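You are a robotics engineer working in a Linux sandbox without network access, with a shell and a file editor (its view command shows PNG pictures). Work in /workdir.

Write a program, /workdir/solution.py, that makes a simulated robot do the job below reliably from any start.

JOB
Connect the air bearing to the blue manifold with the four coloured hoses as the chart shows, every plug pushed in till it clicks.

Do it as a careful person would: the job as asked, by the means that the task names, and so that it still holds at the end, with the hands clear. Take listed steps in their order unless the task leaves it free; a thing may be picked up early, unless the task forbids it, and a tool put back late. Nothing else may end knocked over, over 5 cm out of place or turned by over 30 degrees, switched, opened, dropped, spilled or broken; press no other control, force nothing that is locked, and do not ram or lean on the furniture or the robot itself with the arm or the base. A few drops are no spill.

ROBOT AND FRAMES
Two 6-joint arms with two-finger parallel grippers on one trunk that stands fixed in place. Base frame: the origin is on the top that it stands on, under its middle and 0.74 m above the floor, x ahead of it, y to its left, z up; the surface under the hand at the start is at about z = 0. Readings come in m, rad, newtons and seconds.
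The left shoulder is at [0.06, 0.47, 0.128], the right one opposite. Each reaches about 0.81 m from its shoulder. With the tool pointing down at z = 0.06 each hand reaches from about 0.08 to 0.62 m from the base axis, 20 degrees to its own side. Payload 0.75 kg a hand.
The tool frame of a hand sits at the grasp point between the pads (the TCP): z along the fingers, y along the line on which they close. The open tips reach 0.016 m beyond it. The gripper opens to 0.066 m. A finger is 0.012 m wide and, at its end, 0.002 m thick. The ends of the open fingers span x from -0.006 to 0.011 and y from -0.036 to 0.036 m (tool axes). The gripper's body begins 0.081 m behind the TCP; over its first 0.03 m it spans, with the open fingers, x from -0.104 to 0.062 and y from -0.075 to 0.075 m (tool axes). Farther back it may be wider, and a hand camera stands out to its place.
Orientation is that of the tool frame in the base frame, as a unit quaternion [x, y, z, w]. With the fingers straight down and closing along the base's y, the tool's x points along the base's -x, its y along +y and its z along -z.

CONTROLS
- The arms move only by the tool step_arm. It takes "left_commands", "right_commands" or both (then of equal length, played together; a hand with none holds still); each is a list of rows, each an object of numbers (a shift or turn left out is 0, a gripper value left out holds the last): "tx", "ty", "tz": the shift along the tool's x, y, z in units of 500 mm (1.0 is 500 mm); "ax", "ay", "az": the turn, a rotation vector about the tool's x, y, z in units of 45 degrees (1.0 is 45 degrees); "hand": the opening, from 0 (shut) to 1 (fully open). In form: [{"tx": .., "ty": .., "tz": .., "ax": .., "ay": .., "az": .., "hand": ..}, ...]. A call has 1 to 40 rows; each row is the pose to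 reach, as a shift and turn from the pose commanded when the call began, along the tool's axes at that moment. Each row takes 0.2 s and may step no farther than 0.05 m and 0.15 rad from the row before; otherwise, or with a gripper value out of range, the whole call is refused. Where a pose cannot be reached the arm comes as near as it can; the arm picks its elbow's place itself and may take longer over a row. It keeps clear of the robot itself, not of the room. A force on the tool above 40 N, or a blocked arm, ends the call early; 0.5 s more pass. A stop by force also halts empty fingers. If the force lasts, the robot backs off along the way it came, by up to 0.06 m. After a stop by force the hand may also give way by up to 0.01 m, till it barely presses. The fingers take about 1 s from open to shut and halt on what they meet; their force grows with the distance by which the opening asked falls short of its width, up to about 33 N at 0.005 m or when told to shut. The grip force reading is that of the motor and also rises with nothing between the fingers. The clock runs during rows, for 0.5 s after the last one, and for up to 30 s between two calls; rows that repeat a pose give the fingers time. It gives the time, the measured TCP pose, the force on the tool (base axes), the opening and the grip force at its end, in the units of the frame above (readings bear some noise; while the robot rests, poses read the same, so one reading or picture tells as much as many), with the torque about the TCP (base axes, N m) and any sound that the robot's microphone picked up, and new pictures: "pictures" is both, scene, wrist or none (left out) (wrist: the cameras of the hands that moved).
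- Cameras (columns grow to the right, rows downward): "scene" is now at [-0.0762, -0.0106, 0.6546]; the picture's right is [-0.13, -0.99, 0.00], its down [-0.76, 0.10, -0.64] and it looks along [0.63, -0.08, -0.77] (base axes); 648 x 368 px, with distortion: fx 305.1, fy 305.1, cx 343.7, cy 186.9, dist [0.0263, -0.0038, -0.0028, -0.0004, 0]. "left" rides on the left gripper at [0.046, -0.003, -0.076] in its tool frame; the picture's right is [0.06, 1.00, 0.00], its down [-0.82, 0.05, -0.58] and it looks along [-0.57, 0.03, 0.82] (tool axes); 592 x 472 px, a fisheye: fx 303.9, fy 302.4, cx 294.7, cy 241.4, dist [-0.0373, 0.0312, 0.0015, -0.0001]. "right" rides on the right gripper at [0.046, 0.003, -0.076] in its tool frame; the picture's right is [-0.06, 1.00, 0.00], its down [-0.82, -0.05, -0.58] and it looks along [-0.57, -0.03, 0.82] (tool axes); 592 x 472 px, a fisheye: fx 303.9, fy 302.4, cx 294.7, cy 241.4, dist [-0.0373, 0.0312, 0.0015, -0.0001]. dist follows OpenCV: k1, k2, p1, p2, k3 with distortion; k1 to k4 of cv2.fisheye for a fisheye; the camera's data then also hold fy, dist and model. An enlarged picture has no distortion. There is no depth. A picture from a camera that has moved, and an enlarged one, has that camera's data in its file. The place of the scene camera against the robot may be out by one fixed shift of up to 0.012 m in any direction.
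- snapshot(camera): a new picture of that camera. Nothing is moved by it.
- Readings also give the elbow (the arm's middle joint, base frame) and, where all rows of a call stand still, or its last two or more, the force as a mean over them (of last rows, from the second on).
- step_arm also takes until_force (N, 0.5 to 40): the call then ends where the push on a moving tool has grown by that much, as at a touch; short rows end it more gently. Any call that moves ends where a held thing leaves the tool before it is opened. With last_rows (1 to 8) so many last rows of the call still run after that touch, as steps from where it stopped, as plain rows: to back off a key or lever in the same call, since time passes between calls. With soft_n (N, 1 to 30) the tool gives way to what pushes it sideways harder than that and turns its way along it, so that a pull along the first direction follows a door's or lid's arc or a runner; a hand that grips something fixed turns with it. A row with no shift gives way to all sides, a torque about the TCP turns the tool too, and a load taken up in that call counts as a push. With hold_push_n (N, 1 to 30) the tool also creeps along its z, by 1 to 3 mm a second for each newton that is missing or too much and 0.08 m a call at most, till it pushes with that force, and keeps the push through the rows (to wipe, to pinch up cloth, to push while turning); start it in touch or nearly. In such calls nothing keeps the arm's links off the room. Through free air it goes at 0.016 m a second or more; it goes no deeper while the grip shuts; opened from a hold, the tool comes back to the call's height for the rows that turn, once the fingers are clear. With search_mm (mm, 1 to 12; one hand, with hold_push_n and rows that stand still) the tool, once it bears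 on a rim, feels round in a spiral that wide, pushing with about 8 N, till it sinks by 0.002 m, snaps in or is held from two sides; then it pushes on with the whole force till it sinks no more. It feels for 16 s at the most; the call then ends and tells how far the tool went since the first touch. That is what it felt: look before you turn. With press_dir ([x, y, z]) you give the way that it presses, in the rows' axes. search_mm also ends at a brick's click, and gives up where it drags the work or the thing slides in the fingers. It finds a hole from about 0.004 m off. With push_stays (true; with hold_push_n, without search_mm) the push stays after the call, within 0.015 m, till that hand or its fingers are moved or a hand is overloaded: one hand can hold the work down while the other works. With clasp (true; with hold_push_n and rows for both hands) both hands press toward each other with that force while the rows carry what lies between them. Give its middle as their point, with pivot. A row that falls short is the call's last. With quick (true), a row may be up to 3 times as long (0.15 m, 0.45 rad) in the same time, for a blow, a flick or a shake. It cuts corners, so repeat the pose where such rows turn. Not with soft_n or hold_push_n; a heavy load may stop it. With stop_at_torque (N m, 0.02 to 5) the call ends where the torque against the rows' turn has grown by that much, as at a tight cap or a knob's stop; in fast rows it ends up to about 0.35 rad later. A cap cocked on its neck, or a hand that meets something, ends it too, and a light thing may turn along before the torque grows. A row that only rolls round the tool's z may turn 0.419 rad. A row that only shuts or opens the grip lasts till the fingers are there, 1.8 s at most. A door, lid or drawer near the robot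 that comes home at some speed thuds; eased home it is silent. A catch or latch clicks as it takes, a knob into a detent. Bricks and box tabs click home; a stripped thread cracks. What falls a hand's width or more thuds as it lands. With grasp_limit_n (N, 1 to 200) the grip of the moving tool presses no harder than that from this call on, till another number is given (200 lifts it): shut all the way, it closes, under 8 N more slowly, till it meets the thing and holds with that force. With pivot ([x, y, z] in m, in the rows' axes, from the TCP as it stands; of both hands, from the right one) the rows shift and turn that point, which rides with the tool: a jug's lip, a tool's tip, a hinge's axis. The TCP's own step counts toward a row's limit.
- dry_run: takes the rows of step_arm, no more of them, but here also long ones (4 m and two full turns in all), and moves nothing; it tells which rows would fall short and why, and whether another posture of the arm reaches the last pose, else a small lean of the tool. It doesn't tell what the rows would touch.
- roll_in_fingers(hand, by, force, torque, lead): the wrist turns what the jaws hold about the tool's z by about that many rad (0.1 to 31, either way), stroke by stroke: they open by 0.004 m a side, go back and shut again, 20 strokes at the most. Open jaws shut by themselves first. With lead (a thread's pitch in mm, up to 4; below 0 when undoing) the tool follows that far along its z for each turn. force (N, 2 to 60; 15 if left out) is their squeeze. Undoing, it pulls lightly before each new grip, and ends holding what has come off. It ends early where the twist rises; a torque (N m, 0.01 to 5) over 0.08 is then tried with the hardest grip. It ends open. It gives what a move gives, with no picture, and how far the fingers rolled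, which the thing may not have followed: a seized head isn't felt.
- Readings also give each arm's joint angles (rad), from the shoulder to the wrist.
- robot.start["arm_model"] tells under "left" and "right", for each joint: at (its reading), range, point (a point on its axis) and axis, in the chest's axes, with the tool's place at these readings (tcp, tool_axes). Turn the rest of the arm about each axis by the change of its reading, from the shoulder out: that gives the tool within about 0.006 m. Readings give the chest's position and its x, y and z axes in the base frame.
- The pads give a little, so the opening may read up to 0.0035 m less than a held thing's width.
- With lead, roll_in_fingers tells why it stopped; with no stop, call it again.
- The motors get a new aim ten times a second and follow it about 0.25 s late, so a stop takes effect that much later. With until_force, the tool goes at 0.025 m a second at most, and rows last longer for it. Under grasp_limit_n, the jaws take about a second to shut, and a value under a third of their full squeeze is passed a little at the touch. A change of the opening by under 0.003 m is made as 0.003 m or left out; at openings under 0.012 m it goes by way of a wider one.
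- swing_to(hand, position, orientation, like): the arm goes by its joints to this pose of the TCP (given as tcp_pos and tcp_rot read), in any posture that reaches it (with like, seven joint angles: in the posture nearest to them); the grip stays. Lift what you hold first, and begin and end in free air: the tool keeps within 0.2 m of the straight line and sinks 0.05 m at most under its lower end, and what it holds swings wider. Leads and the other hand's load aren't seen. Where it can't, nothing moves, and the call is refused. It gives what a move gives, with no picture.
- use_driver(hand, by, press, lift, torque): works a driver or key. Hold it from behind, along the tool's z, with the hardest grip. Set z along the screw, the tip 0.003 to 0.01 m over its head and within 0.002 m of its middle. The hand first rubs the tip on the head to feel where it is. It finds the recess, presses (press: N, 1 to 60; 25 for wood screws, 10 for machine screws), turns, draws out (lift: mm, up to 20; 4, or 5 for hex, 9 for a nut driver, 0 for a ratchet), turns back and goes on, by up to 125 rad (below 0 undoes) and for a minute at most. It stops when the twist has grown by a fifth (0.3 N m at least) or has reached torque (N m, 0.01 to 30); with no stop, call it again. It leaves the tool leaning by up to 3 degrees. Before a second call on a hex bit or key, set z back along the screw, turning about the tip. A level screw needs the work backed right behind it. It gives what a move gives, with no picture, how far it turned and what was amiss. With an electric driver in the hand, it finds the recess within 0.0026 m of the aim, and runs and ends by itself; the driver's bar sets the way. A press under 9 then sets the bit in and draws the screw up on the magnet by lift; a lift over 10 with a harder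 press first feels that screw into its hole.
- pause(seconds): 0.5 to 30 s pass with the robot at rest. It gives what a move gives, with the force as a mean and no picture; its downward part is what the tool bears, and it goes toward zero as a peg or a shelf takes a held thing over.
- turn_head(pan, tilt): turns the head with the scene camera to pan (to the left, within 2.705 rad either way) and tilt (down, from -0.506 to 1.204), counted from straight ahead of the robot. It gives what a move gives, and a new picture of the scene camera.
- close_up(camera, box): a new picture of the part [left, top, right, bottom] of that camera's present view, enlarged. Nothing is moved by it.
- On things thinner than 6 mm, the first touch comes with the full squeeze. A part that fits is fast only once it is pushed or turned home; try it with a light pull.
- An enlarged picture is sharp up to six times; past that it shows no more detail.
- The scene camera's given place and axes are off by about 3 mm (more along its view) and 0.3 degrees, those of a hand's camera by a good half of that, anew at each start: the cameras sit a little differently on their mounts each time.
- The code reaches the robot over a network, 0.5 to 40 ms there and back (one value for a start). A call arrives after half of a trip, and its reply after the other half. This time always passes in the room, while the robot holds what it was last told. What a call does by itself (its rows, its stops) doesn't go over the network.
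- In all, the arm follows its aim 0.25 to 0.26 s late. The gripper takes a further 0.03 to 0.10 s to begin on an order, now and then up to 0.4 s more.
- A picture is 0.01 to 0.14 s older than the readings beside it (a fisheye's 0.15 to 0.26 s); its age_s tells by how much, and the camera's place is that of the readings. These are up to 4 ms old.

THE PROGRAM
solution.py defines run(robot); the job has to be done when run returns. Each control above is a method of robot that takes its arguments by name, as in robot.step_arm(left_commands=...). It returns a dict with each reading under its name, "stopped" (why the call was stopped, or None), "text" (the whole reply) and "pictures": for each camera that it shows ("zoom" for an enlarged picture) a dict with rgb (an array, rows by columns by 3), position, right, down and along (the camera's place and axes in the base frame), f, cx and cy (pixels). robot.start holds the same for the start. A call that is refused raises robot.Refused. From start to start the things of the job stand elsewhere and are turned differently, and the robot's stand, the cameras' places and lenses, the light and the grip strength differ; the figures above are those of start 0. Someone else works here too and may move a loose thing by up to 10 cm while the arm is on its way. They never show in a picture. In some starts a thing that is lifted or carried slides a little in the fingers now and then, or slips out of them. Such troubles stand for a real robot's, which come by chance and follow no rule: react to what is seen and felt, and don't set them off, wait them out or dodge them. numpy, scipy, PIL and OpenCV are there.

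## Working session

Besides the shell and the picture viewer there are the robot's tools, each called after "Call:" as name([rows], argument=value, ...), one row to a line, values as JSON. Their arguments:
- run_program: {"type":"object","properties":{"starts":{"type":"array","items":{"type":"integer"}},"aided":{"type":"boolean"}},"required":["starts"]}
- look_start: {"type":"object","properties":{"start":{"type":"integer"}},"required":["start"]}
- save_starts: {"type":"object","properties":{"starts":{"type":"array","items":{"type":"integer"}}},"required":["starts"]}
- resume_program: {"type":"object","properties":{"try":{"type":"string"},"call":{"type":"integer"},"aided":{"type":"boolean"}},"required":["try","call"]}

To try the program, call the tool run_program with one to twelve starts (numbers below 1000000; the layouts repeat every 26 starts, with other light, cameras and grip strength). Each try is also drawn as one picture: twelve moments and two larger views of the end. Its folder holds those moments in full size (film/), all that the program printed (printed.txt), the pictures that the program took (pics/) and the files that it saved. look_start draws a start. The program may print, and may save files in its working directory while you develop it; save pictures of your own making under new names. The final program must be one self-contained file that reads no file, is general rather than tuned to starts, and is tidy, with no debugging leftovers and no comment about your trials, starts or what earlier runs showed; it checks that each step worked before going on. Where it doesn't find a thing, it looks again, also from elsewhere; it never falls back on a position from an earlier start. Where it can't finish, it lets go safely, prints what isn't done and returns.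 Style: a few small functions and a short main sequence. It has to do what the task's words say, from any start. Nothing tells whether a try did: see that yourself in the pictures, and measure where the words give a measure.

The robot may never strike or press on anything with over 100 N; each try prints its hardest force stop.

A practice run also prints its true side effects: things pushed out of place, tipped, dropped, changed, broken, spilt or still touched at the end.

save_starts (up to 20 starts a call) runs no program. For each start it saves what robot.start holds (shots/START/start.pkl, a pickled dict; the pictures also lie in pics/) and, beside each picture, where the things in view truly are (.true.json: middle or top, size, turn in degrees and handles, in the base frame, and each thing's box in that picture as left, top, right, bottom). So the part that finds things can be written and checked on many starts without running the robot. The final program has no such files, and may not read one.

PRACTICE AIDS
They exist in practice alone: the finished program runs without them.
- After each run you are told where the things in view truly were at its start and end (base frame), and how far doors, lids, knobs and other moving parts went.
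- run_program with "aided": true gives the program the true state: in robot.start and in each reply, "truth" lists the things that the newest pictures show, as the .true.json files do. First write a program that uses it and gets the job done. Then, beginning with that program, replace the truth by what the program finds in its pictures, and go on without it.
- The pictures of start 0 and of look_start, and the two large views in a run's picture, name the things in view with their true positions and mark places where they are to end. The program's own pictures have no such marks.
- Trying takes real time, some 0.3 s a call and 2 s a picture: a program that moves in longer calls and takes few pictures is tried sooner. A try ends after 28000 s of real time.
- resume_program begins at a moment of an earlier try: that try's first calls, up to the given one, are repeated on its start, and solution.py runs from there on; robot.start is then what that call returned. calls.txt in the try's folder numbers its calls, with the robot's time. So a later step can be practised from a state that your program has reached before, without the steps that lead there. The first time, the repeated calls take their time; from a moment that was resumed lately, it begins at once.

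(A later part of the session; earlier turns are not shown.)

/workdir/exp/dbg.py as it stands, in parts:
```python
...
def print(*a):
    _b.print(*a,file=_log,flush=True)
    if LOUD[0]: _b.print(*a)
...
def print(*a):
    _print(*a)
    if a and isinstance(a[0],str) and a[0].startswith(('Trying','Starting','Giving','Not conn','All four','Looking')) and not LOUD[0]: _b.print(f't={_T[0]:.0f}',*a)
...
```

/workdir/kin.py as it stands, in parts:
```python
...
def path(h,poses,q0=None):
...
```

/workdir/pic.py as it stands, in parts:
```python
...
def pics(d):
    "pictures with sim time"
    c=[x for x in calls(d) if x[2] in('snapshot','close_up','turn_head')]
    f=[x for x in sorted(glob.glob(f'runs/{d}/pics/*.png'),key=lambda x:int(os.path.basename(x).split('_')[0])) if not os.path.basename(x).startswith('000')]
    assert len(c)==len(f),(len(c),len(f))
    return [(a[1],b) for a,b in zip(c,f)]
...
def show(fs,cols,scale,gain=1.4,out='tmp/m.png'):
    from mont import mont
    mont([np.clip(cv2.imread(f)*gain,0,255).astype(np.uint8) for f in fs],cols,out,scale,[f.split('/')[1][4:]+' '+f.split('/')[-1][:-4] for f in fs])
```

```bash
cd /workdir && cmp solution.py tmp/clean_056.py && echo same && wc -l solution.py && python -m py_compile solution.py && echo compiles && grep -nE "open\(|truth|imwrite|\.save\(|pickle" solution.py; cat pic.py; ls -d */ ; ls -d */057* | head -20
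```

```text
same
1119 solution.py
compiles
import glob,re,sys,os,cv2,numpy as np,json
def calls(d): return [(int(l.split()[0]),float(l.split()[1]),l.split()[3]) for l in open(f'runs/{d}/calls.txt') if l[0].isdigit()]
def pics(d):
    "pictures with sim time"
    c=[x for x in calls(d) if x[2] in('snapshot','close_up','turn_head')]
    f=[x for x in sorted(glob.glob(f'runs/{d}/pics/*.png'),key=lambda x:int(os.path.basename(x).split('_')[0])) if not os.path.basename(x).startswith('000')]
    assert len(c)==len(f),(len(c),len(f))
    return [(a[1],b) for a,b in zip(c,f)]
def before(d,t,k=1,kind=''):
    return [f for tt,f in pics(d) if tt<=t+0.5 and re.search(kind,f)][-k:]
def show(fs,cols,scale,gain=1.4,out='tmp/m.png'):
    from mont import mont
    mont([np.clip(cv2.imread(f)*gain,0,255).astype(np.uint8) for f in fs],cols,out,scale,[f.split('/')[1][4:]+' '+f.split('/')[-1][:-4] for f in fs])
__pycache__/
exp/
pics/
runs/
shots/
src/
start0/
survey/
tmp/
runs/057_start3012
runs/057_start3013
runs/057_start3014
runs/057_start3015
runs/057_start3016
runs/057_start3017
runs/057_start3018
runs/057_start3019
runs/057_start3020
runs/057_start3021
runs/057_start3022
runs/057_start3024
```

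```bash
cd /workdir && python - <<'E'
import glob,os
from pic import *
ds=sorted(os.path.basename(d) for d in glob.glob('runs/057_*'))
fs=[pics(d)[-1][1] for d in ds]
print(fs)
show(fs,3,0.9,gain=1.2,out='tmp/end057.png')
E
for d in runs/056_* runs/057_*; do echo "$d: $(tr '\n' '|' < $d/printed.txt | cut -c1-300)"; done
```

```text
['runs/057_start3012/pics/728_zoom.png', 'runs/057_start3013/pics/641_zoom.png', 'runs/057_start3014/pics/612_zoom.png', 'runs/057_start3015/pics/620_zoom.png', 'runs/057_start3016/pics/667_zoom.png', 'runs/057_start3017/pics/671_zoom.png', 'runs/057_start3018/pics/770_zoom.png', 'runs/057_start3019/pics/603_zoom.png', 'runs/057_start3020/pics/671_zoom.png', 'runs/057_start3021/pics/601_zoom.png', 'runs/057_start3022/pics/577_zoom.png', 'runs/057_start3024/pics/631_zoom.png']
runs/056_start3000: All four hoses are connected.|
runs/056_start3001: All four hoses are connected.|
runs/056_start3002: All four hoses are connected.|
runs/056_start3003: All four hoses are connected.|
runs/056_start3004: All four hoses are connected.|
runs/056_start3005: All four hoses are connected.|
runs/056_start3006: All four hoses are connected.|
runs/056_start3007: All four hoses are connected.|
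runs/056_start3008: Trying again: the red plug is not where it was expected.|All four hoses are connected.|
runs/056_start3009: All four hoses are connected.|
runs/056_start3010: All four hoses are connected.|
runs/056_start3011: All four hoses are connected.|
runs/057_start3012: All four hoses are connected.|
runs/057_start3013: All four hoses are connected.|
runs/057_start3014: All four hoses are connected.|
runs/057_start3015: All four hoses are connected.|
runs/057_start3016: All four hoses are connected.|
runs/057_start3017: All four hoses are connected.|
runs/057_start3018: All four hoses are connected.|
runs/057_start3019: All four hoses are connected.|
runs/057_start3020: Trying again: the hand pushes the red hose away.|All four hoses are connected.|
runs/057_start3021: All four hoses are connected.|
runs/057_start3022: All four hoses are connected.|
runs/057_start3024: All four hoses are connected.|
```

View /workdir/tmp/end057.png

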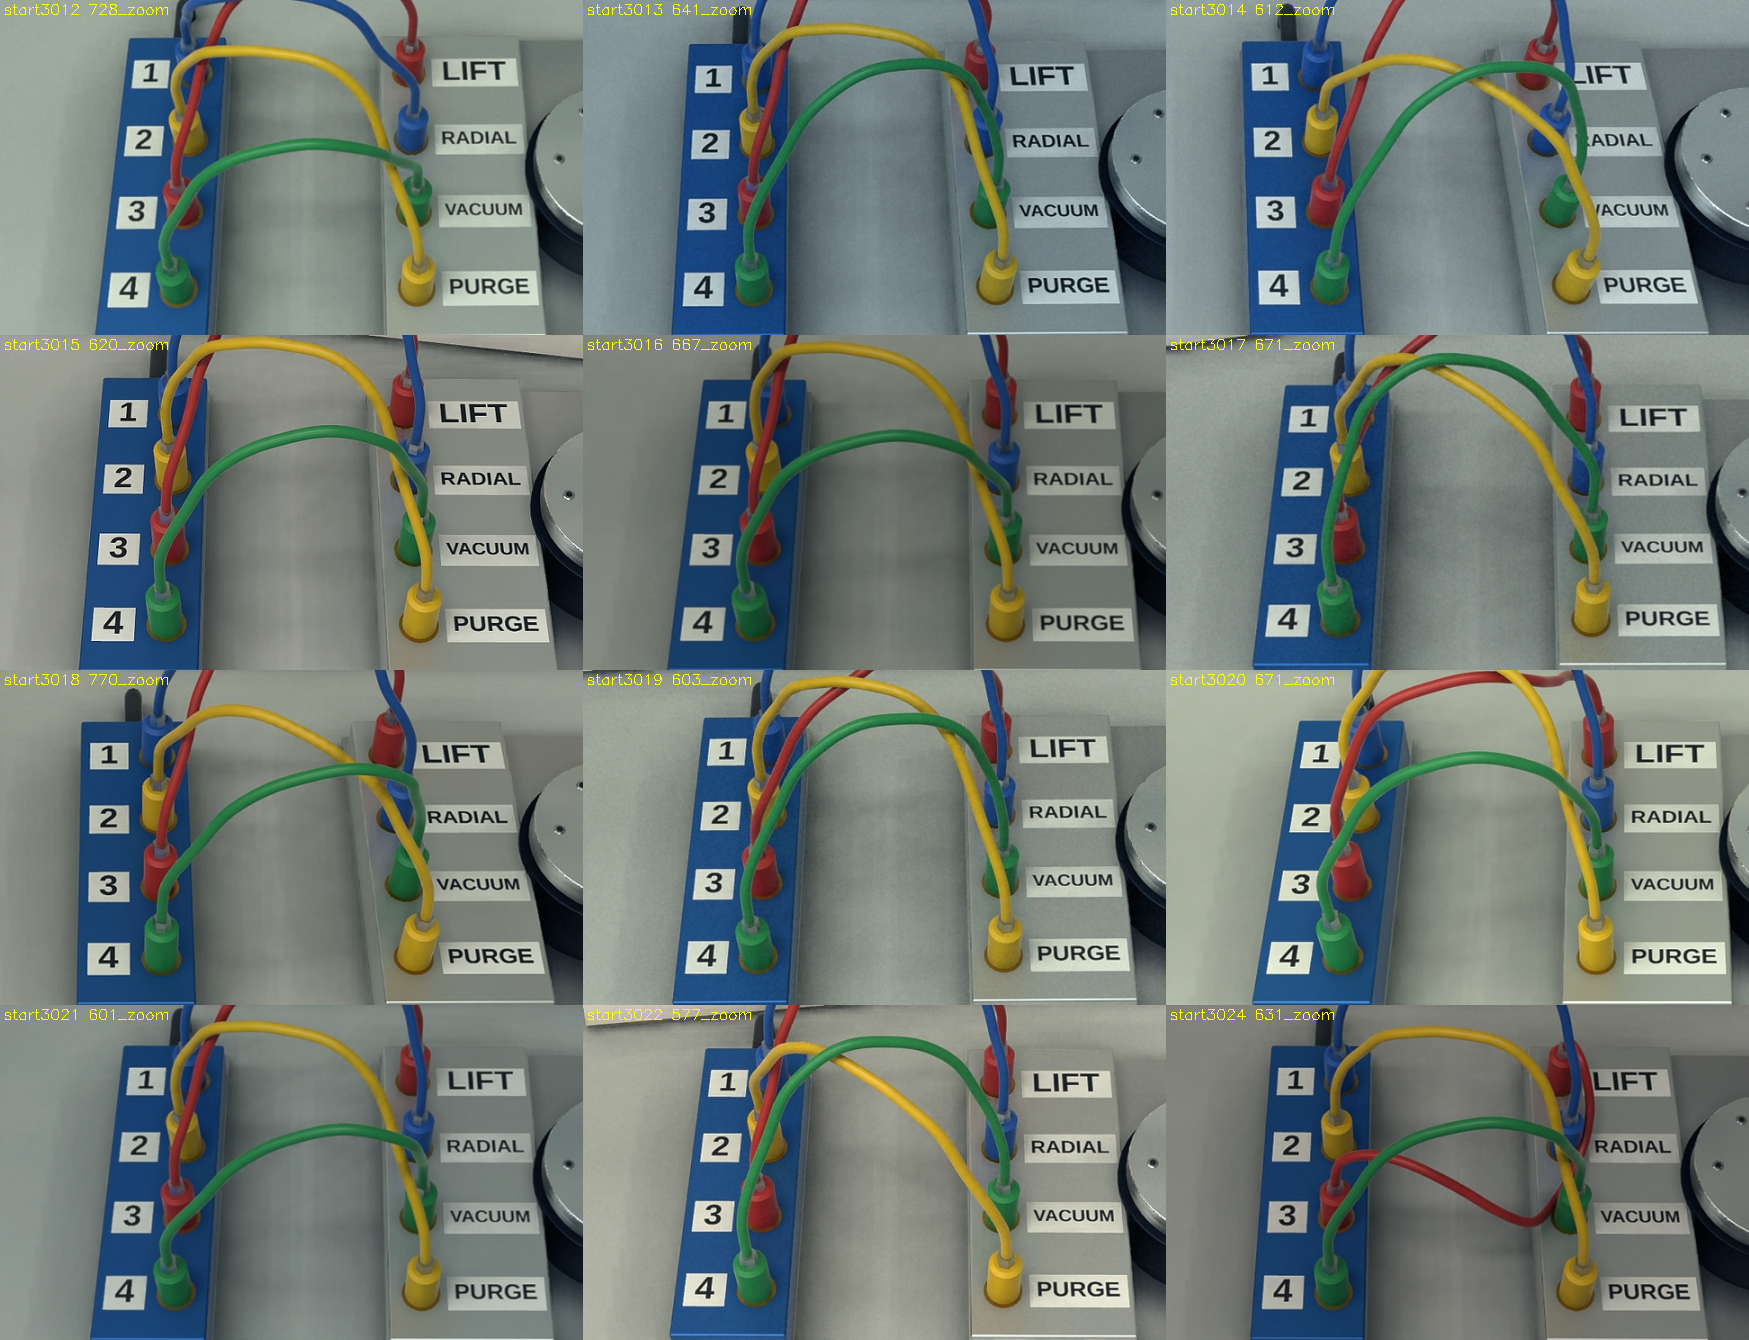

